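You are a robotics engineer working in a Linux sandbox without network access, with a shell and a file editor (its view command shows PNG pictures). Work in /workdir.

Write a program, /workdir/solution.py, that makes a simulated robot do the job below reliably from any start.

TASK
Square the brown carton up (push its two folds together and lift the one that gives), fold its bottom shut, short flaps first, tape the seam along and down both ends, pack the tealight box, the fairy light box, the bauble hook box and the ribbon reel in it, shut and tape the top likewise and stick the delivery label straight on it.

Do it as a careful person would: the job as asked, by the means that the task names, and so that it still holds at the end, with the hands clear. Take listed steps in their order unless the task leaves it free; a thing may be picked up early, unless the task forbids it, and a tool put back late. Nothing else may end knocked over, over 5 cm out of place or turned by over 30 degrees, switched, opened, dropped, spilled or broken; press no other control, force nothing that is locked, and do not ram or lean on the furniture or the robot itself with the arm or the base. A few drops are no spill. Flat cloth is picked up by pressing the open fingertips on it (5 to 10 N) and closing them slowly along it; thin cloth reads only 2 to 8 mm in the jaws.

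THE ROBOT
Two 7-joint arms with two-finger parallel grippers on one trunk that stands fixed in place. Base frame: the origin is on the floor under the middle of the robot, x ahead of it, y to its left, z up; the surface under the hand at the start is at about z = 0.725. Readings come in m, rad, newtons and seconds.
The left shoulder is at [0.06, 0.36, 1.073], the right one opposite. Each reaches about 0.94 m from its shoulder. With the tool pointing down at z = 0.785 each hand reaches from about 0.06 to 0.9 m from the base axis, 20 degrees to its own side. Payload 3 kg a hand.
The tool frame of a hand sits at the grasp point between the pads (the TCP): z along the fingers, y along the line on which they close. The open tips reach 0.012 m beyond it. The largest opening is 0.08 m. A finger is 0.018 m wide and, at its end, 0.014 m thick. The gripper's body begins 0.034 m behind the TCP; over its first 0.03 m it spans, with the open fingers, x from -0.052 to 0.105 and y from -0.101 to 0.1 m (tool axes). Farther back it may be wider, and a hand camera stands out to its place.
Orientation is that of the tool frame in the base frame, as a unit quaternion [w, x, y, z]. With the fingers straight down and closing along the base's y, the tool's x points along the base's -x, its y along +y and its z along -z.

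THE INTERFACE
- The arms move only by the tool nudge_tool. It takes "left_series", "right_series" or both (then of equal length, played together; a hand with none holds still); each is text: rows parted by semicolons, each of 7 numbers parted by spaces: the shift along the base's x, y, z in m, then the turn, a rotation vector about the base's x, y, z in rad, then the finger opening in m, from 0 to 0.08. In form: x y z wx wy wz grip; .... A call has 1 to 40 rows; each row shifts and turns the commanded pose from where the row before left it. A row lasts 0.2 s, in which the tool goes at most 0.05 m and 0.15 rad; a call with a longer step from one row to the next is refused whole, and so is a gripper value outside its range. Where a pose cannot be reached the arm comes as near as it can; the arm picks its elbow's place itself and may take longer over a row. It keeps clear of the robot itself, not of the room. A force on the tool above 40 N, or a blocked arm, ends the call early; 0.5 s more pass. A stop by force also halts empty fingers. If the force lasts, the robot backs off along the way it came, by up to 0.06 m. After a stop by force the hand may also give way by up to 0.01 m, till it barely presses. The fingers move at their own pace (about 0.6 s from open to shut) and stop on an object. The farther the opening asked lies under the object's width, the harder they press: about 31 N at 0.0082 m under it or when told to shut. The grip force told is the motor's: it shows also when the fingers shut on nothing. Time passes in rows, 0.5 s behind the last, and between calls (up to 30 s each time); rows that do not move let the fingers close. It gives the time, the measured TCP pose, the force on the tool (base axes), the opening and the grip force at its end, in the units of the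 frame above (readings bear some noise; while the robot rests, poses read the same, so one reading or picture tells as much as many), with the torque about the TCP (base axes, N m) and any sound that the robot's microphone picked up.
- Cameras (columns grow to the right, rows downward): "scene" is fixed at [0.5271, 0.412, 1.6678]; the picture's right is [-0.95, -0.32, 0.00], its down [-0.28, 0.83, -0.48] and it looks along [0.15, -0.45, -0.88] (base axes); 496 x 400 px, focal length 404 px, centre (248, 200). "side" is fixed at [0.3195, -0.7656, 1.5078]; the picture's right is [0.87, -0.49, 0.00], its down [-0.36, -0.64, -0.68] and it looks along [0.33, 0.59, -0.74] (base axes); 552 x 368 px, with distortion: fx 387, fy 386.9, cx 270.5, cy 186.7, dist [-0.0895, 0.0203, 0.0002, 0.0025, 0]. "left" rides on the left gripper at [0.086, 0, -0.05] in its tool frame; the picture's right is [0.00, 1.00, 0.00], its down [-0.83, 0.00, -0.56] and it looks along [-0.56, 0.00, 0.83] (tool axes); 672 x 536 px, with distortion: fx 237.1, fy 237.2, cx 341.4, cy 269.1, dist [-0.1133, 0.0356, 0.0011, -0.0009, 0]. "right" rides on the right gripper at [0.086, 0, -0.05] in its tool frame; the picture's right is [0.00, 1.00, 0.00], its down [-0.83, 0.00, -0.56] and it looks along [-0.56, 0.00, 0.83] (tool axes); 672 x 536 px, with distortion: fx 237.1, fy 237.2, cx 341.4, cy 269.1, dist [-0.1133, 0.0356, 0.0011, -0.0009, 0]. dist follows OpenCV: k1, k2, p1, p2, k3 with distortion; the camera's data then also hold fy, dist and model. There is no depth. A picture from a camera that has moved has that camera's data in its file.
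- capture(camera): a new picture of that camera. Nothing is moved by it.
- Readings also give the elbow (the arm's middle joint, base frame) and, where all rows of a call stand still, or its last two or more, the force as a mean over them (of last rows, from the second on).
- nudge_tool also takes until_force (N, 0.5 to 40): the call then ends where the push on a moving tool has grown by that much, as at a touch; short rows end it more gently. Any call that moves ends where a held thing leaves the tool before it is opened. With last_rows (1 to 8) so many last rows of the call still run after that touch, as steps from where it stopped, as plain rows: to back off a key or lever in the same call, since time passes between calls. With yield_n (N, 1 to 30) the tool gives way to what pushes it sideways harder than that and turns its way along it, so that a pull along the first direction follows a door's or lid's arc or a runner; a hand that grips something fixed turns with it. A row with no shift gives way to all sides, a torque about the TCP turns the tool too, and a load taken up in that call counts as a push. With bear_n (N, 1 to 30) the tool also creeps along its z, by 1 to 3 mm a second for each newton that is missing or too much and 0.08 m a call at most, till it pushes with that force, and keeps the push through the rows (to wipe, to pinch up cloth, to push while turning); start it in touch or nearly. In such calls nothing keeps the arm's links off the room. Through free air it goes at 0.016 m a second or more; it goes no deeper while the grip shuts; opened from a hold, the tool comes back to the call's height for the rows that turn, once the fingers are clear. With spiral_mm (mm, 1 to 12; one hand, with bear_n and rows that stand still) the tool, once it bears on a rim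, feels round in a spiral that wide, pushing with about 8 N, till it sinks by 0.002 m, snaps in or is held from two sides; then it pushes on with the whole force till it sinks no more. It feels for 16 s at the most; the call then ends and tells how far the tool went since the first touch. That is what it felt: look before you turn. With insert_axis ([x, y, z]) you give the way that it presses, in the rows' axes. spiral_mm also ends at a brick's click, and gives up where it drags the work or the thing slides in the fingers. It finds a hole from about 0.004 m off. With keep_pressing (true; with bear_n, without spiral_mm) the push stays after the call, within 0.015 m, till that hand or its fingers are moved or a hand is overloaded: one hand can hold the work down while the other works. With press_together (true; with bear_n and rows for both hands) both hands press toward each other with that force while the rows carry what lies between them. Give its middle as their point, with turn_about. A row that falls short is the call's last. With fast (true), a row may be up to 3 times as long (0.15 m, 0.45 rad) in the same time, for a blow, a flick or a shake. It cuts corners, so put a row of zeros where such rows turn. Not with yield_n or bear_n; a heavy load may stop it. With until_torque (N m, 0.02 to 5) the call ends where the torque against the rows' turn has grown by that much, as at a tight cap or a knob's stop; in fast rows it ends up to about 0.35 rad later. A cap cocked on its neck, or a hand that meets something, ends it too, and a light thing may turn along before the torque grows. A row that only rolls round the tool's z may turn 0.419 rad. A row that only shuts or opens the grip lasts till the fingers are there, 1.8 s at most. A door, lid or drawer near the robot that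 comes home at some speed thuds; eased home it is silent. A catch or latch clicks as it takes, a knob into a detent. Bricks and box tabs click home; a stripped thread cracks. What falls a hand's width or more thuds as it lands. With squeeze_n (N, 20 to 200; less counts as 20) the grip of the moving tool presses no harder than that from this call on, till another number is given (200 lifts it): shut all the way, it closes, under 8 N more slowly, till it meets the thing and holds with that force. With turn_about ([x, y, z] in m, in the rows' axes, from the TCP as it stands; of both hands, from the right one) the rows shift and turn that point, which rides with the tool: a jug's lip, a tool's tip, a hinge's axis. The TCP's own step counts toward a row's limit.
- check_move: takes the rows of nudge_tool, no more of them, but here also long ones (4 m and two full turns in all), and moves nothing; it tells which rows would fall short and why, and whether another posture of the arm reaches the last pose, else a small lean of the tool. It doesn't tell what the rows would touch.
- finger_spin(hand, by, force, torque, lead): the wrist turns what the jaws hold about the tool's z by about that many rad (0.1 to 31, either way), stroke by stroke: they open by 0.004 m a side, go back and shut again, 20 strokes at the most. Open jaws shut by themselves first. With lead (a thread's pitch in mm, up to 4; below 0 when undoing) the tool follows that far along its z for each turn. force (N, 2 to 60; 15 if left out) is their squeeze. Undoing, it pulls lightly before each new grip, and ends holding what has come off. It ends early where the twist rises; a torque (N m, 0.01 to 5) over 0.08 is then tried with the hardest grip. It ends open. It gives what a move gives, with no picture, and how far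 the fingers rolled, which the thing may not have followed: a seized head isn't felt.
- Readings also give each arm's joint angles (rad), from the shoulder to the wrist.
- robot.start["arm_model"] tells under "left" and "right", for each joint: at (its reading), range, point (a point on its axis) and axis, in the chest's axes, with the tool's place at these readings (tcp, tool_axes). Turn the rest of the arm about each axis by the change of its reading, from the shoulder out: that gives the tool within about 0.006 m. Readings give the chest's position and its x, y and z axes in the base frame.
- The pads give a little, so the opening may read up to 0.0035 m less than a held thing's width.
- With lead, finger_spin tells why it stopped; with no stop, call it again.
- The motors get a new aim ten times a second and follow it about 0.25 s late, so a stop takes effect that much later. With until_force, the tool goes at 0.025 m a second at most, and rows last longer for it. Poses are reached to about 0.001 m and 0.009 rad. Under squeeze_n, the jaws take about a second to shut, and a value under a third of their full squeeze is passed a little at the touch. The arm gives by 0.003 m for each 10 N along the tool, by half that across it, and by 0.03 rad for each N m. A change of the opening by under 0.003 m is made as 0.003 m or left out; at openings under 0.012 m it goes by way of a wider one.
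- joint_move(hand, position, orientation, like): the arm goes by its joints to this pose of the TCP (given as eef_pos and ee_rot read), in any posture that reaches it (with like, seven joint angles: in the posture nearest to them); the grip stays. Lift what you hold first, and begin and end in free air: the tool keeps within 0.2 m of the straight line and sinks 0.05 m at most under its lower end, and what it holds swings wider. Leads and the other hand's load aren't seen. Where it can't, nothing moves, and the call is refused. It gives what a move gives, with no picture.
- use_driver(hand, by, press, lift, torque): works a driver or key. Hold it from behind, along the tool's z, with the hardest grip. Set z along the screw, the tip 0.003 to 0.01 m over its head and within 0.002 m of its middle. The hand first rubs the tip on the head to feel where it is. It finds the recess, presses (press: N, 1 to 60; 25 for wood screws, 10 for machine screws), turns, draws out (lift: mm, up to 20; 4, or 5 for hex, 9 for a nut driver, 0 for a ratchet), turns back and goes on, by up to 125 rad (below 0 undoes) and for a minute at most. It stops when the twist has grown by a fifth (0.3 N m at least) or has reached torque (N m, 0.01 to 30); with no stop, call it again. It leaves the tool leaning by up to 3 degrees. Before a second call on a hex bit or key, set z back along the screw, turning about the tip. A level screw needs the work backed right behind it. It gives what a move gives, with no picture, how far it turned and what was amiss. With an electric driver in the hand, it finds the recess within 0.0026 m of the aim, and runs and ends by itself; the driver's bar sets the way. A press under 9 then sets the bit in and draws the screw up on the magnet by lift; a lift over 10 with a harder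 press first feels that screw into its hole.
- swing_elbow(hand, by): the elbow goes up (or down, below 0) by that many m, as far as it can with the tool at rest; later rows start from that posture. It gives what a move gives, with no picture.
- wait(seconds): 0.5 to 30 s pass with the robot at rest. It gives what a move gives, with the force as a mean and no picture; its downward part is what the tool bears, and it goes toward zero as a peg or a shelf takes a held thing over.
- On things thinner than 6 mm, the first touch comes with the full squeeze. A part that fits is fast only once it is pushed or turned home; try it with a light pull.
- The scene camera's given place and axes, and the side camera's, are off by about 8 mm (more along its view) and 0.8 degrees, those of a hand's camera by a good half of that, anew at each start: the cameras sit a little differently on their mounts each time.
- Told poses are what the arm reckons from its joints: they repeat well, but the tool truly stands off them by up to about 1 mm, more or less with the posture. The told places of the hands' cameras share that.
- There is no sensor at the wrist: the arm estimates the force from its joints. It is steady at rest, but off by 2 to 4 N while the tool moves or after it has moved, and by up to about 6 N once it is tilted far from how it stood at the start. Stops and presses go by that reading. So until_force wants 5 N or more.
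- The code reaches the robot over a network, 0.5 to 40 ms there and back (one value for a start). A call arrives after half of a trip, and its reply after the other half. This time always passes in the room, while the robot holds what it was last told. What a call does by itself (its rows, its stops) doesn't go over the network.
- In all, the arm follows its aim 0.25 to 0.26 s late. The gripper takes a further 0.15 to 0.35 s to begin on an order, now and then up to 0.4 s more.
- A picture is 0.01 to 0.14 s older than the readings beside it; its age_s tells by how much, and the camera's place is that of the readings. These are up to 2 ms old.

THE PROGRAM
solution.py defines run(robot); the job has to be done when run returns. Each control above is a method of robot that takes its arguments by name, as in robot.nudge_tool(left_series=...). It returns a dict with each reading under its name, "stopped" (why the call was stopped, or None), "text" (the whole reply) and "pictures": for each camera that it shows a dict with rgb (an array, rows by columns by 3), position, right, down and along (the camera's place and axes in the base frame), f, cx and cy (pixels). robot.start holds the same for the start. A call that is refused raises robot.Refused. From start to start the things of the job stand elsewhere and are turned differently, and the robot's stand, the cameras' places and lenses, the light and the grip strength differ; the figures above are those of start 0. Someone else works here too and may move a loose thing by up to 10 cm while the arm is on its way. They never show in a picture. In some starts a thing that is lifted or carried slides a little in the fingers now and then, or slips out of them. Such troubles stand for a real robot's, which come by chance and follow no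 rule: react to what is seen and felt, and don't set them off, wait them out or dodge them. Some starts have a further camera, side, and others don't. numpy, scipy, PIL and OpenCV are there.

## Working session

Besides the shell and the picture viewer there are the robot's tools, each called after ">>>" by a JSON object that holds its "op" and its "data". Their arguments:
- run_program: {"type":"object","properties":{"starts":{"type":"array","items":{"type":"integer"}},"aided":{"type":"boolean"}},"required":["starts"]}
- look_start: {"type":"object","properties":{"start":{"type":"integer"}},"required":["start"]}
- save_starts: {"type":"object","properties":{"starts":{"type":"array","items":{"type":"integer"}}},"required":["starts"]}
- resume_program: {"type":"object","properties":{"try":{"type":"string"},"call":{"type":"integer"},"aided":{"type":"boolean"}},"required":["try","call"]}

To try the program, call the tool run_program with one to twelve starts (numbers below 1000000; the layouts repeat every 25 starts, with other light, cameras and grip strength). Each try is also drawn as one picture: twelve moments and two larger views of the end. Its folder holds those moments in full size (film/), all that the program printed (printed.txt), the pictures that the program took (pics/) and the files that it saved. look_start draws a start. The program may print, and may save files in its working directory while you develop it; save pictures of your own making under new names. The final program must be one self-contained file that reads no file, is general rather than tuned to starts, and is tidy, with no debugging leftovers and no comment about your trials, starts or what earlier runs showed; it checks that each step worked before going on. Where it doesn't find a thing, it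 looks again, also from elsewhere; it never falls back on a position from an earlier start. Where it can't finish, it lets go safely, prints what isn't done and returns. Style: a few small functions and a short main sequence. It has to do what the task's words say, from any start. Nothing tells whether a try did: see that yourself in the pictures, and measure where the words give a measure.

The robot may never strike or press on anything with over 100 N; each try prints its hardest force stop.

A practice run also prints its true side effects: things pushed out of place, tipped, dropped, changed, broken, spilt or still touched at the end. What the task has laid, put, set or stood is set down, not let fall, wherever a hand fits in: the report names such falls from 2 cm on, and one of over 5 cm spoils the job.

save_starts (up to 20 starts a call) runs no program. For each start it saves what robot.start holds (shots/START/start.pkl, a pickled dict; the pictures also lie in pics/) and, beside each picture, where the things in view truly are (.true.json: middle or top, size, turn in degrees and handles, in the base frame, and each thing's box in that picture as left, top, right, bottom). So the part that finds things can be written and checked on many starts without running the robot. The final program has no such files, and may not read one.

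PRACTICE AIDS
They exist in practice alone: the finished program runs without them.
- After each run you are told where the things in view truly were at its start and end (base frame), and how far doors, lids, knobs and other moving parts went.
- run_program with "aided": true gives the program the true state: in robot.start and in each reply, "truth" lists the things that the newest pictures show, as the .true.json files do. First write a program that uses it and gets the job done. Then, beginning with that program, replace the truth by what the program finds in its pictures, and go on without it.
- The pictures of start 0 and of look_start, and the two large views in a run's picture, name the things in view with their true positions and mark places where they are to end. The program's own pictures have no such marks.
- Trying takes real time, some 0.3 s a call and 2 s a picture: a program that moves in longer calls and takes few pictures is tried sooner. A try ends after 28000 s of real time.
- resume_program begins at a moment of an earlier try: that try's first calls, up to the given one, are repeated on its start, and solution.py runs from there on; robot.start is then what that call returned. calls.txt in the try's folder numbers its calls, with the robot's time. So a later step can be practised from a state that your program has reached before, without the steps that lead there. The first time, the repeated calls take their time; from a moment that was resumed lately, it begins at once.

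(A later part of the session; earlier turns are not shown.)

```bash
cd /workdir; ls -la . src; ls -t /tmp/bash_jobs.$UID/ | head -5; for d in $(ls -t /tmp/bash_jobs.$UID/ | head -4); do ls -la /tmp/bash_jobs.$UID/$d; done; wc src/*
```

```text
.:
total 164
drwxr-xr-x 11 agent agent  4096 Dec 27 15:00 .
drwxr-xr-x 22 root  root   4096 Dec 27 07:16 ..
drwxr-xr-x  2 agent agent  4096 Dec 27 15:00 __pycache__
drwxr-xr-x  2 agent agent  4096 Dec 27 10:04 dev
-rw-r--r--  1 agent agent  5853 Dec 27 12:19 dry.py
-rwxr-xr-x  1 agent agent   223 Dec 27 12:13 dryall.sh
-rw-r--r--  1 agent agent  2120 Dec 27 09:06 fake.py
-rw-r--r--  1 agent agent  1735 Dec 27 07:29 geo.py
-rw-r--r--  1 agent agent  2658 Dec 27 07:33 kin.py
-rw-r--r--  1 agent agent   656 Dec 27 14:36 lk.py
-rwxr-xr-x  1 agent agent   904 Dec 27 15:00 mk.sh
-rw-r--r--  1 agent agent   690 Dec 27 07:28 mont.py
drwxr-xr-x  3 agent agent  4096 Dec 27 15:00 old
drwxr-xr-x  2 agent agent  4096 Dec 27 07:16 pics
drwxr-xr-x 77 agent agent  4096 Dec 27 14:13 runs
drwxr-xr-x 27 agent agent  4096 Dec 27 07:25 shots
-rw-r--r--  1 agent agent 64915 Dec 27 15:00 solution.py
drwxr-xr-x  2 agent agent  4096 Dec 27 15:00 src
drwxr-xr-x  3 agent agent  4096 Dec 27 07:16 start0
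-rw-r--r--  1 agent agent   759 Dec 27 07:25 tab.py
drwxr-xr-x  2 agent agent  4096 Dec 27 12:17 v
-rw-r--r--  1 agent agent  2555 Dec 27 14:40 vt.py

src:
total 88
drwxr-xr-x  2 agent agent  4096 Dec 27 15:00 .
drwxr-xr-x 11 agent agent  4096 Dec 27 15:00 ..
-rw-r--r--  1 agent agent  8445 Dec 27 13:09 1_core.py
-rw-r--r--  1 agent agent  6114 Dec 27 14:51 2_shapes.py
-rw-r--r--  1 agent agent 18807 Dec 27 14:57 3_sight.py
-rw-r--r--  1 agent agent 29249 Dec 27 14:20 4_steps.py
-rw-r--r--  1 agent agent  2608 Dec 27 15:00 5_main.py
-rw-r--r--  1 agent agent  2510 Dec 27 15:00 6_dev.py
e3b600d9fa50
total 20
drwx------ 2 agent agent 4096 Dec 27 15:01 .
drwx------ 3 agent agent 4096 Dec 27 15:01 ..
-rw-r--r-- 1 agent agent    5 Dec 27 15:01 pid
-rw-r--r-- 1 agent agent    0 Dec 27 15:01 stderr
-rw-r--r-- 1 agent agent 1680 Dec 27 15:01 stdout
-rw-r--r-- 1 agent agent  312 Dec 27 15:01 waiter
  208  1024  8445 src/1_core.py
  121   938  6114 src/2_shapes.py
  339  2292 18807 src/3_sight.py
  583  3635 29249 src/4_steps.py
   67   263  2608 src/5_main.py
   43   271  2510 src/6_dev.py
 1361  8423 67733 total
```

```bash
cd /workdir; cat src/1_core.py src/2_shapes.py
```

```text
"""Square a flat carton up, tape its bottom, pack four goods in it, tape its top and label it.

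Lengths are in metres and angles in degrees. A spot is (x, y, yaw) on the table; the steps give their
poses in the frame of the spot at which the hand cameras have just seen the thing.
"""
import itertools
from collections import namedtuple

import cv2
import numpy as np
from scipy.spatial.transform import Rotation

X, Y, Z = np.eye(3)
DOWN = np.diag([-1.0, 1.0, -1.0])
SIDE = {'left': 1, 'right': -1}
TABLE = 0.725
TIP = 0.012                      # fingertips beyond the grasp point
FINGER = 0.009                   # half the width of a finger
SHOULDER = np.array([0.06, 0.36, 1.073])
WORK = np.array([0.646, -0.14, -7.0])    # where both hands reach all round the carton
EASY_POSTURE = [0, 0, 0, 2.1, 0, 1, 0]

Pose = namedtuple('Pose', 'p R grip')


class Trouble(Exception):
    """A move or a step did not go as planned."""


# ---------------------------------------------------------------- geometry

def vec(*values):
    return np.array(values, float)


def sin(angle):
    return np.sin(np.radians(angle))


def cos(angle):
    return np.cos(np.radians(angle))


def rot(axis, angle):
    return cv2.Rodrigues(np.radians(angle) * np.asarray(axis, float))[0]


def wrap(angle, period=360):
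    return (angle + period / 2) % period - period / 2


def aim(yaw, lean=0, toward=0):
    """Fingers down and turned by yaw, the wrist leaning toward the given compass direction."""
    return rot(rot(Z, toward) @ Y, lean) @ rot(Z, yaw) @ DOWN


def tip(point, R, grip=None):
    """The pose that has its fingertips at the point."""
    return Pose(np.asarray(point, float) - TIP * R[:, 2], R, grip)


def shifted(pose, by, grip=None):
    return Pose(pose.p + by, pose.R, pose.grip if grip is None else grip)


def at(spot, points):
    """Points given in the frame of a spot, in the base frame."""
    return np.asarray(points) @ rot(Z, spot[2]).T + vec(spot[0], spot[1], 0)


def seen_from(spot, points):
    """Points given in the base frame, in the frame of a spot."""
    return (np.asarray(points) - vec(spot[0], spot[1], 0)) @ rot(Z, spot[2])


def placed(spot, pose):
    return Pose(at(spot, pose.p), rot(Z, spot[2]) @ pose.R, pose.grip)


def apart(spot, other):
    """How far two spots differ, a turn counting as its arc at 0.1 m."""
    return np.hypot(*(spot[:2] - other[:2])) + 0.1 * abs(np.radians(wrap(spot[2] - other[2])))


def swing_and_twist(hand, R):
    """Split an orientation into a lean from straight down and a roll within the wrist's range."""
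    axis = np.cross(-Z, R[:, 2])
    lean = np.degrees(np.arctan2(np.linalg.norm(axis), -R[2, 2]))
    swing = axis * lean / max(np.linalg.norm(axis), 1e-9)
    rest = rot(swing, -1) @ R @ DOWN
    middle = SIDE[hand] * (-60 + 0.75 * lean)
    return np.r_[swing, middle + wrap(np.degrees(np.arctan2(rest[1, 0], rest[0, 0])) - middle)]


def between(hand, start, end, count):
    """Evenly spaced poses from start to end that never roll the wrist past its stop."""
    first, last = swing_and_twist(hand, start.R), swing_and_twist(hand, end.R)
    for share in np.linspace(0, 1, count + 1)[1:]:
        turn = first + share * (last - first)
        yield Pose(start.p + share * (end.p - start.p), rot(turn[:3], 1) @ aim(turn[3]), end.grip)


# ---------------------------------------------------------------- moving

class Arms:
    """Plays lists of poses on one arm or on both together."""

    def __init__(self, robot):
        self.robot = robot
        self.readings = robot.start
        self.heard = ''
        self.goal = {hand: self.pose(hand)._replace(grip=0.08) for hand in SIDE}

    def pose(self, hand):
        w, x, y, z = self.readings[hand + '_ee_rot']
        return Pose(np.array(self.readings[hand + '_eef_pos']), Rotation.from_quat([x, y, z, w]).as_matrix(), None)

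    def force(self, hand):
        return np.array(self.readings[hand + '_ft_force'])

    def width(self, hand):
        return self.readings[hand + '_width']

    def note(self, reply):
        self.readings = reply
        self.heard += ' '.join(line for line in reply['text'].split('\n') if 'heard' in line)

    def wait(self, seconds):
        self.note(self.robot.wait(seconds=seconds))

    def paths(self, ways, step, turn):
        """Cut the ways into rows of the same number, each path starting at the present goal."""
        paths = {hand: [self.goal[hand]] for hand in ways}
        for ends in itertools.zip_longest(*ways.values()):
            legs, count = {}, 1
            for hand, end in zip(ways, ends):
                start = paths[hand][-1]
                end = start if end is None else end._replace(grip=start.grip if end.grip is None else end.grip)
                change = swing_and_twist(hand, end.R) - swing_and_twist(hand, start.R)
                angle = np.linalg.norm(change[:3]) + abs(change[3])
                count = max(count, np.linalg.norm(end.p - start.p) / step, angle / turn)
                legs[hand] = (start, end)
            for hand, leg in legs.items():
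                paths[hand] += between(hand, *leg, int(np.ceil(count - 1e-6)))
        return paths

    @staticmethod
    def series(paths):
        def row(a, b):
            turn = Rotation.from_matrix(b.R @ a.R.T).as_rotvec()
            return ' '.join(f'{value:.6f}' for value in (*(b.p.round(4) - a.p.round(4)), *turn, np.clip(b.grip, 0, 0.08)))
        return {hand + '_series': '; '.join(map(row, path, path[1:])) for hand, path in paths.items()}

    def move(self, spot=(0, 0, 0), left=(), right=(), step=0.045, turn=8, **options):
        """Follow the poses, given in the frame of the spot. Returns whether a touch ended the move."""
        ways = {hand: [placed(spot, pose) for pose in way] for hand, way in zip(SIDE, (left, right)) if way}
        paths = self.paths(ways, step, turn)
        for first in range(0, len(next(iter(paths.values()))) - 1, 40):
            part = {hand: path[first:first + 41] for hand, path in paths.items()}
            self.note(self.robot.nudge_tool(**self.series(part), **options))
            reply = self.readings
            fault = reply['stopped'] or next((l for l in reply['text'].split('\n') if 'out of reach' in l), None)
            for hand, path in part.items():
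                strayed = fault or 'bear_n' in options
                self.goal[hand] = self.pose(hand)._replace(grip=path[-1].grip) if strayed else path[-1]
            if fault and 'until_force' in options and 'as much as was asked' in fault:
                return True
            if fault:
                raise Trouble(fault)
        return False

    def shift(self, hand, by, grip=None, **options):
        return self.move(**{hand: [shifted(self.goal[hand], by, grip)]}, **options)

    def grip(self, hand, opening, **options):
        self.shift(hand, 0 * Z, opening, **options)

    def route(self, hand, end, height):
        """Up to the height, across, and down to the end."""
        start = self.goal[hand]
        return [shifted(start, max(0, height - start.p[2]) * Z), shifted(end, max(0, height - end.p[2]) * Z), end]

    def travel(self, spot=(0, 0, 0), height=1.06, turn=8, **ends):
        self.move(turn=turn, **{hand: self.route(hand, placed(spot, end), height) for hand, end in ends.items()})
        self.settle(*ends)

    def settle(self, *hands):
        """Take over the measured pose of hands in free air, so that the rows' small errors do not add up."""
        for hand in hands:
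            self.goal[hand] = self.pose(hand)._replace(grip=self.goal[hand].grip)

    def tangled(self, hand, limit=1.6):
        """Whether the shoulder has flipped into its mirrored posture, in which the elbow gets in the way."""
        angles = self.readings[hand + '_joint angles']
        return max(abs(angles[0]), abs(angles[2]), abs(angles[4])) > limit

    def untangle(self, hand, pose):
        """Go by the joints to the pose, in the plain posture."""
        x, y, z, w = Rotation.from_matrix(pose.R).as_quat()
        self.note(self.robot.joint_move(hand=hand, position=list(map(float, pose.p)), like=EASY_POSTURE,
                                        orientation=list(map(float, (w, x, y, z)))))
        self.settle(hand)

    def reaches(self, hand, way):
        paths = self.paths({hand: way}, step=0.25, turn=30)
        return 'every row is in reach' in self.robot.check_move(**self.series(paths))['text']


# ---------------------------------------------------------------- shapes
# A shape is a list of prisms, and a prism is an array of its two end polygons.

CARD = 0.0035
LENGTH, WIDTH, HEIGHT, FLAP = 0.22, 0.15, 0.102, 0.0755     # from crease to crease
STEP = 0.004                     # the short flaps' creases lie this much nearer to the middle
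FOLD = (LENGTH + WIDTH) / 2      # from the middle of the flat carton to either fold
GOODS = {'tealight box': (0.118, 0.042, 0.036), 'fairy light box': (0.085, 0.05, 0.04),
         'bauble hook box': (0.065, 0.045, 0.025), 'ribbon reel': (0.056, 0.056, 0.03)}
LABEL = (0.114, 0.076)
FEEDER = TABLE + 0.075
HANDLE = vec(-0.0774, -0.0254, TABLE + 0.029)                # where the tape gun is gripped, from its roll's middle
ROLLER = vec(0.1044, -0.0596, TABLE + 0.029)
ROLLER_RADIUS = 0.012

# The squared carton turns about its cross axis by quarters; each stance has its own middle height.
FLAT, ON_END, BOTTOM_UP, ON_OTHER_END, UPRIGHT = range(5)
MIDDLE = TABLE + vec(CARD, LENGTH / 2 + CARD, HEIGHT / 2 + FLAP, LENGTH / 2 + CARD, (HEIGHT + CARD) / 2)
OUTWARD = (-X, X, Y, -Y)         # near, far, left and right wall

# The hand as boxes in the tool frame: body, cable block, camera, camera stalk and wrist.
HAND = [((-0.02, -0.102, -0.06), (0.02, 0.102, -0.034)), ((-0.031, -0.102, -0.125), (0.031, 0.102, -0.06)),
        ((-0.052, -0.015, -0.08), (0, 0.015, -0.045)), ((0.068, -0.013, -0.075), (0.105, 0.013, -0.04)),
        ((0, -0.013, -0.085), (0.105, 0.013, -0.06)), ((-0.055, -0.055, -0.3), (0.055, 0.055, -0.1))]


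def slab(corner, a, b, c):
    ring = corner + np.array([0 * a, a, a + b, b])
    return np.array([ring, ring + c])


def block(x, y, z):
    """A box between the given limits."""
    return slab(vec(x[0], y[0], z[0]), (x[1] - x[0]) * X, (y[1] - y[0]) * Y, (z[1] - z[0]) * Z)


def drum(x, y, radius, z):
    angles = np.arange(0, 360, 18)
    return np.array([np.c_[x + radius * cos(angles), y + radius * sin(angles), 0 * angles + level] for level in z])


def flat_shape():
    long, short = HEIGHT / 2 + FLAP, HEIGHT / 2 + FLAP - STEP
    return [block((-long, long), (FOLD - LENGTH, FOLD), (TABLE, TABLE + CARD)),
            block((-long, long), (-FOLD, LENGTH - FOLD), (TABLE + 0.009, TABLE + 0.0125)),
            block((-short, short), (-FOLD, FOLD), (TABLE + 0.003, TABLE + 0.0085))]


def carton_shape(stance, form):
    """The squared carton. Its form is its shear and the angles of the flaps at the end that is (or will next be) up."""
    shear, lower = form[0], 90 if stance >= ON_OTHER_END else 0
    shape = []
    for out, upper in zip(OUTWARD, form[1:]):
        is_long = abs(out[1])
        along = np.cross(Z, out) * (LENGTH if is_long else WIDTH)
        corner = out * (WIDTH if is_long else LENGTH) / 2 - along / 2
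        half = HEIGHT / 2 - (0 if is_long else STEP)
        shape.append(slab(corner - half * Z, along, 2 * half * Z, CARD * out))
        for up, angle in ((Z, upper), (-Z, lower)):
            flap, face = up * cos(angle) - out * sin(angle), out * cos(angle) + up * sin(angle)
            shape.append(slab(corner + half * up + CARD / 2 * (out - face), along, FLAP * flap, CARD * face))
    skew = np.array([[cos(shear), 0, 0], [sin(shear), 1, 0], [0, 0, 1]])
    if stance in (BOTTOM_UP, UPRIGHT):
        return [prism @ skew + MIDDLE[stance] * Z for prism in shape]
    return [prism @ (rot(Y, -90) @ skew).T + (TABLE + CARD + LENGTH / 2 * cos(shear)) * Z for prism in shape]


def good_shape(name):
    length, width, height = GOODS[name]
    if length == width:
        return [drum(0, 0, width / 2, (TABLE, TABLE + height))]
    return [block((-length / 2, length / 2), (-width / 2, width / 2), (TABLE, TABLE + height))]


def gun_shape():
    return [block((-0.1874, -0.0644), (-0.0364, -0.0144), (TABLE + 0.014, TABLE + 0.044)),
            drum(0, 0, 0.0528, (TABLE + 0.005, TABLE + 0.053)),
            block((0.036, 0.117), (-0.071, -0.018), (TABLE, TABLE + 0.058))]


def label_shape():
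    return [block((-LABEL[0] / 2, LABEL[0] / 2), (-LABEL[1] / 2, LABEL[1] / 2), (FEEDER - 0.0002, FEEDER))]


def cloud(shape, spacing=0.012):
    """Points all over the shape's side faces and its two ends."""
    points = []
    for prism in shape:
        axis = prism.mean(axis=1, keepdims=True).repeat(prism.shape[1], axis=1)
        for inner, outer in ((prism[0], prism[1]), (axis[0], prism[0]), (axis[1], prism[1])):
            for a, b, c, d in zip(inner, outer, np.roll(inner, 1, 0), np.roll(outer, 1, 0)):
                u = np.linspace(0, 1, 2 + int(np.linalg.norm(b - a) / spacing))[:, None, None]
                v = np.linspace(0, 1, 2 + int(np.linalg.norm(d - b) / spacing))[None, :, None]
                points.append(((a + u * (b - a)) * (1 - v) + (c + u * (d - c)) * v).reshape(-1, 3))
    return np.unique(np.concatenate(points).round(3), axis=0)


def gap(points, boxes):
    """The least distance from the points to the boxes; negative where one is inside."""
    beyond = [np.maximum(low - points, points - high) for low, high in np.array(boxes)]
    return min((np.linalg.norm(np.maximum(d, 0), axis=1) + np.minimum(d.max(axis=1), 0)).min() for d in beyond)


def hand_gap(pose, points):
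    """How near the hand comes to the points or to the table."""
    outer = pose.grip / 2 + 0.014
    fingers = [((-FINGER, -outer, -0.01), (FINGER, outer, TIP)), ((-0.011, -outer - 0.012, -0.034), (0.011, outer + 0.012, -0.01))]
    lowest = pose.p[2] + (np.array(HAND) * pose.R[2]).min(axis=1).sum(axis=1).min()
    return min(gap((points - pose.p) @ pose.R, HAND + fingers), lowest - TABLE - 0.004)


def hand_shape(pose, opening):
    """What the hand's body and fingers hide from a camera."""
    shape = [block(*zip(*box)) for box in HAND[:2]]
    for side in (1, -1):
        inner = side * opening / 2
        shape.append(block((-0.01, 0.01), (inner, inner + side * 0.016), (-0.012, TIP + 0.001)))
        shape.append(slab(vec(-0.012, inner, -0.006), 0.024 * X, side * 0.018 * Y, vec(0, side * 0.012, -0.034)))
    return [prism @ pose.R.T + pose.p for prism in shape]
```

```bash
cd /workdir; cat src/3_sight.py
```

```text
# ---------------------------------------------------------------- seeing

# Each colour's hue (the direction of log R/G and log B/G), the tolerance of that, and its least saturation.
HUES = {'card': (-61, 16, 0.2), 'red': (-4, 26, 0.4), 'green': (-140, 40, 0.14), 'blue': (138, 40, 0.12)}
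GLOSSY = ('green', 'blue')       # these show white where they glare
COLOURS = {'carton': 'card', 'tape gun': 'red', 'label': 'white', 'tealight box': 'green', 'fairy light box': 'blue',
           'ribbon reel': 'red', 'bauble hook box': 'white'}
HANDLE_SECTION = [*itertools.product((-0.011, 0.011), (-0.0125, 0.0125)), *itertools.product((-0.0074, 0.0074), (-0.016, 0.016))]
# Things of which only some parts show the colour.
MARKS = {'tape gun': [drum(0.002, 0.0015, 0.0384, (TABLE + 0.0535, TABLE + 0.054)),
                      np.array([[(x, -0.0256 + y, TABLE + 0.029 + z) for y, z in HANDLE_SECTION] for x in (-0.186, -0.061)])],
         'ribbon reel': [drum(0, 0, 0.024, (TABLE + 0.0298, TABLE + 0.03))],
         'bauble hook box': [block((-0.0325, 0.0325), (-0.0225, 0.0225), (TABLE + 0.0248, TABLE + 0.025))]}
# For a search: the size of the patch of colour, the turn after which it looks the same, and the area.
GOODS_AREA = (0.48, 1.02, -0.42, 0.47)
SEARCH = {'carton': (0.25, 180, (0.5, 0.9, -0.45, 0.1)), 'tape gun': (0.07, 360, (0.55, 1.05, -0.8, -0.15)),
          'label': (0.09, 180, (0.55, 1.05, -0.85, -0.35)), 'tealight box': (0.07, 180, GOODS_AREA),
          'fairy light box': (0.06, 180, GOODS_AREA), 'bauble hook box': (0.05, 180, GOODS_AREA), 'ribbon reel': (0.05, 1, GOODS_AREA)}
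Sighting = namedtuple('Sighting', 'quality spot form')
CLEAR = 1.3                      # the quality of a sighting that is beyond doubt
FLAP_DOUBT = 150                 # pixels of card in the wrong place
LOOSE_MOUNT = vec(0.004, 0.004, 0.005, 0.5, 0.5, 0.5)


def quality(sighting):
    return sighting.quality


def looseness(name):
    """How far a rough spot of the thing may be off; the round reel has no yaw to fit."""
    return vec(0.01, 0.01, 0 if name == 'ribbon reel' else 5)


def ramp(value, low, high):
    return np.clip((value - low) / (high - low), 0, 1)


def sample(image, pixels):
    """The image's values at an array of pixel places; zero outside it."""
    places = np.clip(pixels, -9, 9999).astype(np.float32)
    return cv2.remap(image, places.reshape(len(places), -1, 2), None, cv2.INTER_LINEAR).reshape(places.shape[:-1] + image.shape[2:])


class View:
    """A picture of a hand's camera, freed of distortion. The mount corrects the camera's told place."""

    def __init__(self, picture, mount):
        self.lens = np.array([[picture['f'], 0, picture['cx']], [0, picture.get('fy', picture['f']), picture['cy']], [0, 0, 1]])
        flat = cv2.undistort(picture['rgb'], self.lens, np.array(picture.get('dist', np.zeros(5)), float))
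        self.rgb = cv2.GaussianBlur(flat.astype(np.float32), (0, 0), 0.7)
        self.axes = np.c_[picture['right'], picture['down'], picture['along']]
        self.place, self.mount = np.array(picture['position']), mount
        self.free = np.pad(np.ones(np.array(flat.shape[:2]) // 2 - 6, np.uint8), 3)
        self.grey, self.maps = None, {}

    def screen(self, shape):
        """Leave out what the shape hides."""
        self.free[cv2.dilate(self.shadow(shape), np.ones((9, 9))) > 0] = 0

    def project(self, points):
        """Pixels, and depths along the camera's axis."""
        local = ((points - self.place) @ self.axes - self.mount[:3]) @ rot(self.mount[3:], 1)
        return local @ self.lens[:2].T / np.maximum(local[..., 2:], 0.01), local[..., 2]

    def shadow(self, shape):
        """What the shape covers, at half the picture's size."""
        mask = np.zeros_like(self.free)
        for prism in shape:
            pixels, depth = self.project(prism.reshape(-1, 3))
            if depth.max() > 0.02:
                cv2.fillConvexPoly(mask, cv2.convexHull((4 * pixels - 2).round().astype(np.int32)), 1, shift=3)
        return mask

    def sees(self, pixels):
        return sample(self.free, pixels / 2) > 0

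    def table_grey(self):
        pixels, _ = self.project(grid(0.58, 0.92, -0.7, 0.38, 0.01, TABLE).reshape(-1, 3))
        colours = sample(self.rgb, pixels)[self.sees(pixels)]
        near = np.abs(np.log((colours + 1) / np.median(colours, axis=0))).max(axis=1) < 0.3
        return np.median(colours[near], axis=0)

    def likeness(self, colour):
        """From 0 to 1, how much each pixel is of the colour; at half the picture's size."""
        if colour not in self.maps:
            tone = np.log((cv2.resize(self.rgb, self.free.shape[::-1], interpolation=cv2.INTER_AREA) + 4) / (self.grey + 4))
            red, blue = tone[..., 0] - tone[..., 1], tone[..., 2] - tone[..., 1]
            like = ramp(tone.mean(axis=2), 0.3, 0.7)
            if colour == 'white':
                like *= ramp(np.hypot(red, blue), 0.4, 0.27)
            elif colour != 'light':
                hue, tolerance, least = HUES[colour]
                off = abs(wrap(np.degrees(np.arctan2(blue, red)) - hue))
                like = ramp(off, tolerance, tolerance / 2) * ramp(np.hypot(red, blue), 0.75 * least, 1.15 * least)
            self.maps[colour] = like.astype(np.float32)
        return self.maps[colour]

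    def likeness_at(self, colour, pixels):
        return sample(self.likeness(colour), pixels / 2 - 0.25)

    def fill(self, shape, colour):
        """The number of pixels in the shape's outline and the colour's sum over them; the same for a rim round it."""
        mask = self.shadow(shape)
        zones = mask & self.free, (cv2.dilate(mask, np.ones((7, 7))) - mask) & self.free
        maps = self.likeness(colour), self.likeness('light' if colour == 'white' else colour)
        return np.array([cv2.countNonZero(zone) * vec(1, cv2.mean(like, zone)[0]) for like, zone in zip(maps, zones)])

    def outline(self, shape):
        """Places along the shape's outline: the weights that mix each from its corners, and the outward directions."""
        corners = np.concatenate([prism.reshape(-1, 3) for prism in shape])
        pixels, depth = self.project(corners)
        pick, mixes, normals, first = np.eye(len(corners)), [], [], 0
        for prism in shape:
            hull = first + cv2.convexHull(pixels[first:first + prism.size // 3].astype(np.float32), returnPoints=False).ravel()
            first += prism.size // 3
            for a, b in zip(hull, np.roll(hull, -1)):
                along = pixels[b] - pixels[a]
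                count = int(np.clip(np.linalg.norm(along) / 6, 1, 40))
                share = (np.arange(count)[:, None] + 0.5) / count
                mixes.append(pick[a] * (1 - share) + pick[b] * share)
                normals.append(np.tile(vec(along[1], -along[0]) / (np.linalg.norm(along) + 1e-9), (count, 1)))
        mix, normal = np.concatenate(mixes), np.concatenate(normals)
        places, depth = self.project(mix @ corners)
        keep = self.sees(places) & (depth > 0.03) & (sample(self.shadow(shape), (places + 4 * normal) / 2) == 0)
        return mix[keep], normal[keep], places[keep]

    def edges(self, places, normal, colour, reach):
        """How far along each direction the colour's edge lies; nan where there is none within reach."""
        steps = np.arange(-reach - 3, reach + 3.1, 0.25)
        line = places[:, None] + steps[:, None] * normal[:, None]
        rgb, like = sample(self.rgb, line), self.likeness_at(colour, line)
        if colour in GLOSSY:
            like = np.maximum(like, 0.5 * self.likeness_at('white', line))
        change = np.linalg.norm(rgb[:, 16:-8] - rgb[:, 8:-16], axis=2)
        inside, outside, steps = like[:, :-24], like[:, 24:], steps[12:-12]
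        rough = (change * (inside + 0.1) * (1.2 - outside) * np.exp(-(steps / reach) ** 2 / 2)).argmax(axis=1)
        best = np.where(abs(steps - steps[rough, None]) <= 1, change, 0).argmax(axis=1)
        rows = np.arange(len(places))
        return np.where((change[rows, best] > 8) & (inside[rows, best] > 0.2) & (abs(steps[best]) < reach), steps[best], np.nan)


def grid(x_from, x_to, y_from, y_to, step, z):
    x, y = np.mgrid[x_from:x_to:step, y_from:y_to:step]
    return np.dstack([x, y, z + 0 * x])


def overlap(views, shape, colour):
    """A score that peaks where the colour fills the shape, and the colour's contrast across the outline."""
    (area, inside), (rim_area, outside) = sum(view.fill(shape, colour) for view in views)
    return inside - 0.4 * area - 0.5 * outside, inside / (area + 10) - outside / (rim_area + 1)


def climb(score, values, steps):
    """Change the values in place, one by one and in ever smaller steps, as long as the score grows."""
    best = score()
    for scale in (1, 0.5, 0.25):
        for _ in range(8):
            before = best
            for index, way in itertools.product(np.flatnonzero(steps), (scale, -scale)):
                values[index] += way * steps[index]
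                now = score()
                if now > best:
                    best = now
                else:
                    values[index] -= way * steps[index]
            if best == before:
                break


def fit_edges(views, things, values, spreads, reaches=(7, 4, 2.5)):
    """Change the values in place until the outlines of the things, each a shape's function and a colour, lie on edges.

    Returns the share of the outlines that does.
    """
    cuts = np.cumsum([len(array) for array in values])[:-1]
    guess, spread = np.concatenate(values), np.concatenate(spreads)
    state = np.zeros(len(guess))

    def misses(state, matches):
        for array, part in zip(values, np.split(guess + state * spread, cuts)):
            array[:] = part
        corners = [np.concatenate([prism.reshape(-1, 3) for prism in shape_of()]) for shape_of, _ in things]
        return np.concatenate([[]] + [((view.project(mix @ corners[index])[0] - aims) * normal).sum(axis=1)
                                      for view, index, mix, normal, aims in matches])

    for reach in reaches:
        matches, total = [], 5
        for view, (index, (shape_of, colour)) in itertools.product(views, enumerate(things)):
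            mix, normal, places = view.outline(shape_of())
            if len(places):
                offset = view.edges(places, normal, colour, reach)
                found = ~np.isnan(offset)
                matches.append((view, index, mix[found], normal[found], (places + offset[:, None] * normal)[found]))
                total += len(places)
        miss = misses(state, matches)
        slopes = np.array([(misses(state + 0.01 * unit, matches) - miss) / 0.01 for unit in np.eye(len(state))]).T
        step = 0 * state
        for scale in np.linspace(reach, reach / 5, 8):
            weighted = slopes.T / (1 + ((miss + slopes @ step) / scale) ** 2) ** 2 / 4
            step = -np.linalg.solve(weighted @ slopes + np.eye(len(state)), weighted @ miss + state)
        state += step
        miss = misses(state, matches)
    return (abs(miss) < 1.5).sum() / total


def likely_spots(views, colour, level, size, area):
    """Where on a level plane a patch of the colour of about that size stands out most."""
    places = grid(*area, 0.005, level)
    seen, colours = 0.5, 0
    for view in views:
        pixels, depth = view.project(places)
        shown = view.sees(pixels) & (depth > 0.03)
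        seen, colours = seen + shown, colours + shown * view.likeness_at(colour, pixels)
    inner, outer = (cv2.GaussianBlur(colours / seen, (0, 0), size * share / 0.005) for share in (0.3, 0.8))
    height = inner - 1.6 * outer
    peaks = (height == cv2.dilate(height, np.ones((7, 7)))) & (height > 0.3 * height.max()) & (height > 0.02)
    return places[peaks][np.argsort(-height[peaks])[:5], :2]


class Bench:
    """The arms, and what the hand cameras have shown of the things on the table."""

    def __init__(self, robot):
        self.robot, self.arms = robot, Arms(robot)
        self.mounts, self.grey = {hand: np.zeros(6) for hand in SIDE}, {}
        self.stance, self.form = FLAT, np.zeros(5)
        self.spot = {}           # the things on the table
        self.held = {}           # for a hand: what it holds, and its pose in that thing's frame
        self.stowed = set()      # what is in or on the carton
        self.home = None         # where the tape gun belongs

    def shape(self, name, form=None):
        if name == 'carton':
            return flat_shape() if self.stance == FLAT else carton_shape(self.stance, self.form if form is None else form)
        return good_shape(name) if name in GOODS else gun_shape() if name == 'tape gun' else label_shape()

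    def points_of(self, name):
        return at(self.spot[name], cloud(self.shape(name)))

    def points(self, but):
        return np.concatenate([self.points_of(name) for name in self.spot if name != but])

    def marks(self, name, spot, form=None, raised=0):
        """The parts of the thing that show its colour, were it at the spot."""
        return [at(spot, prism) + raised * Z for prism in MARKS.get(name) or self.shape(name, form)]

    def view(self, hand):
        view = View(self.robot.capture(camera=hand)['pictures'][hand], self.mounts[hand])
        for each in SIDE:
            pose = self.arms.pose(each)
            view.screen(hand_shape(pose, self.arms.width(each)))
            if each in self.held:
                name, grasp = self.held[each]
                view.screen([(prism - grasp.p) @ grasp.R @ pose.R.T + pose.p for prism in self.shape(name)])
        if hand not in self.grey:
            self.grey[hand] = view.table_grey()
        view.grey = self.grey[hand]
        return view

    def fit(self, name, views, spot, form, raised=0):
        """Fit the thing's outline to the edges in the pictures, from the spot and the form on."""
        spot, form, colour, bends = spot.copy(), form.copy(), COLOURS[name], np.zeros(5)
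        if name == 'carton' and self.stance != FLAT:
            bends[0] = 6 if self.stance == ON_END else 1
            bends[1:] = (form[1:] < 80) * (self.stance in (BOTTOM_UP, UPRIGHT)) * (8 if len(views) > 1 else 2)
        things = [(lambda: self.marks(name, spot, form, raised), colour)]
        on_edges = fit_edges(views, things, [spot, form], [0.4 * looseness(name), bends])
        spot[2] = wrap(spot[2], 360 if name == 'tape gun' else 180)
        return Sighting(on_edges + overlap(views, things[0][0](), colour)[1], spot, form)

    def roam(self, name, views, spot, form, raised=0):
        """Move the outline onto the nearest patch of the thing's colour and fit it there."""
        spot = spot.copy()
        climb(lambda: overlap(views, self.marks(name, spot, form, raised), COLOURS[name])[0], spot, 1.4 * looseness(name))
        starts = [vec(*at(spot, along * X)[:2], spot[2]) for along in (0, 0.007, -0.007, 0.014, -0.014)]
        return max((self.fit(name, views, start, form, raised) for start in starts), key=quality)

    def guesses(self, name, views, area, raised=0):
        """The spots in the area at which the thing most likely is."""
        size, period, _ = SEARCH[name]
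        colour, scored = COLOURS[name], []
        level = self.marks(name, 0 * Z, raised=raised)[0][..., 2].max()
        for place in likely_spots(views, colour, level, size, area):
            spots = [vec(*place, yaw) for yaw in np.arange(-period / 2, period / 2, 15)]
            scores = [overlap(views, self.marks(name, spot, raised=raised), colour)[0] for spot in spots]
            scored.append((max(scores), spots[np.argmax(scores)]))
        return [spot for _, spot in sorted(scored, key=lambda pair: -pair[0])[:3]]

    def sight(self, name, views, spot, form, area=None, raised=0):
        """The best sighting at or near the spot, or else anywhere in the area."""
        best = Sighting(0, spot, form)
        if spot is not None:
            best = self.fit(name, views, spot, form, raised)
            best = max(best, self.roam(name, views, spot, form, raised), key=lambda other: other.quality + 0.04 * (other is best))
        if area and best.quality < CLEAR:
            best = max([best] + [self.roam(name, views, guess, form, raised) for guess in self.guesses(name, views, area, raised)], key=quality)
        print('   sight', name, len(views), round(best.quality, 2), best.spot is None or best.spot.round(4), best.form.round() if name == 'carton' else '') #D
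        return best

    def seen_form(self, views, spot, form):
        """The carton's form, with any flap put right that the views clearly show at another angle."""
        for index in range(1, 5):
            forms = [np.where(np.arange(5) == index, angle, form) for angle in (form[index], -55, -25, 0, 50, 90)]
            scores = [overlap(views, self.marks('carton', spot, other), 'card')[0] for other in forms]
            if max(scores) > scores[0] + FLAP_DOUBT:
                form = forms[np.argmax(scores)]
        return form

    def find(self, name, views, area=None):
        """Take the thing's spot from the views; returns whether they show it."""
        if name != 'carton' and self.stance != FLAT:
            for view in views:
                view.screen(self.marks('carton', self.spot['carton']))
        best = self.sight(name, views, self.spot.get(name), self.form, area)
        if name == 'carton' and self.stance in (BOTTOM_UP, UPRIGHT) and len(views) > 1:
            spot = best.spot if best.quality > CLEAR else self.spot[name]
            form = self.seen_form(views, spot, best.form)
            if form is not best.form:
                best = max(best, self.sight(name, views, spot, form), key=quality)
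        found = best.quality > (1.05 if COLOURS[name] == 'white' else 0.85)
        if found:
            self.spot[name], self.form = best.spot, best.form
        return found

    def look(self, name, *hands):
        """Find the thing again with these hands' cameras; returns its spot."""
        if not self.find(name, [self.view(hand) for hand in hands]):
            raise Trouble(f'the {name} is not where it was')
        return self.spot[name]

    def calibrate(self, views):
        """Correct the cameras' mounts so that all views agree on the things that are easy to tell."""
        found = {name: self.sight(name, views, None, self.form, SEARCH[name][2]) for name in COLOURS if name != 'bauble hook box'}
        spots = {name: sighting.spot for name, sighting in found.items() if sighting.quality > 0.75}
        things = [(lambda name=name: self.marks(name, spots[name]), COLOURS[name]) for name in spots]
        fit_edges(views, things, [*spots.values(), *self.mounts.values()], [*map(looseness, spots), LOOSE_MOUNT, LOOSE_MOUNT],
                  reaches=(8, 6, 5, 4, 3, 2.5))
```

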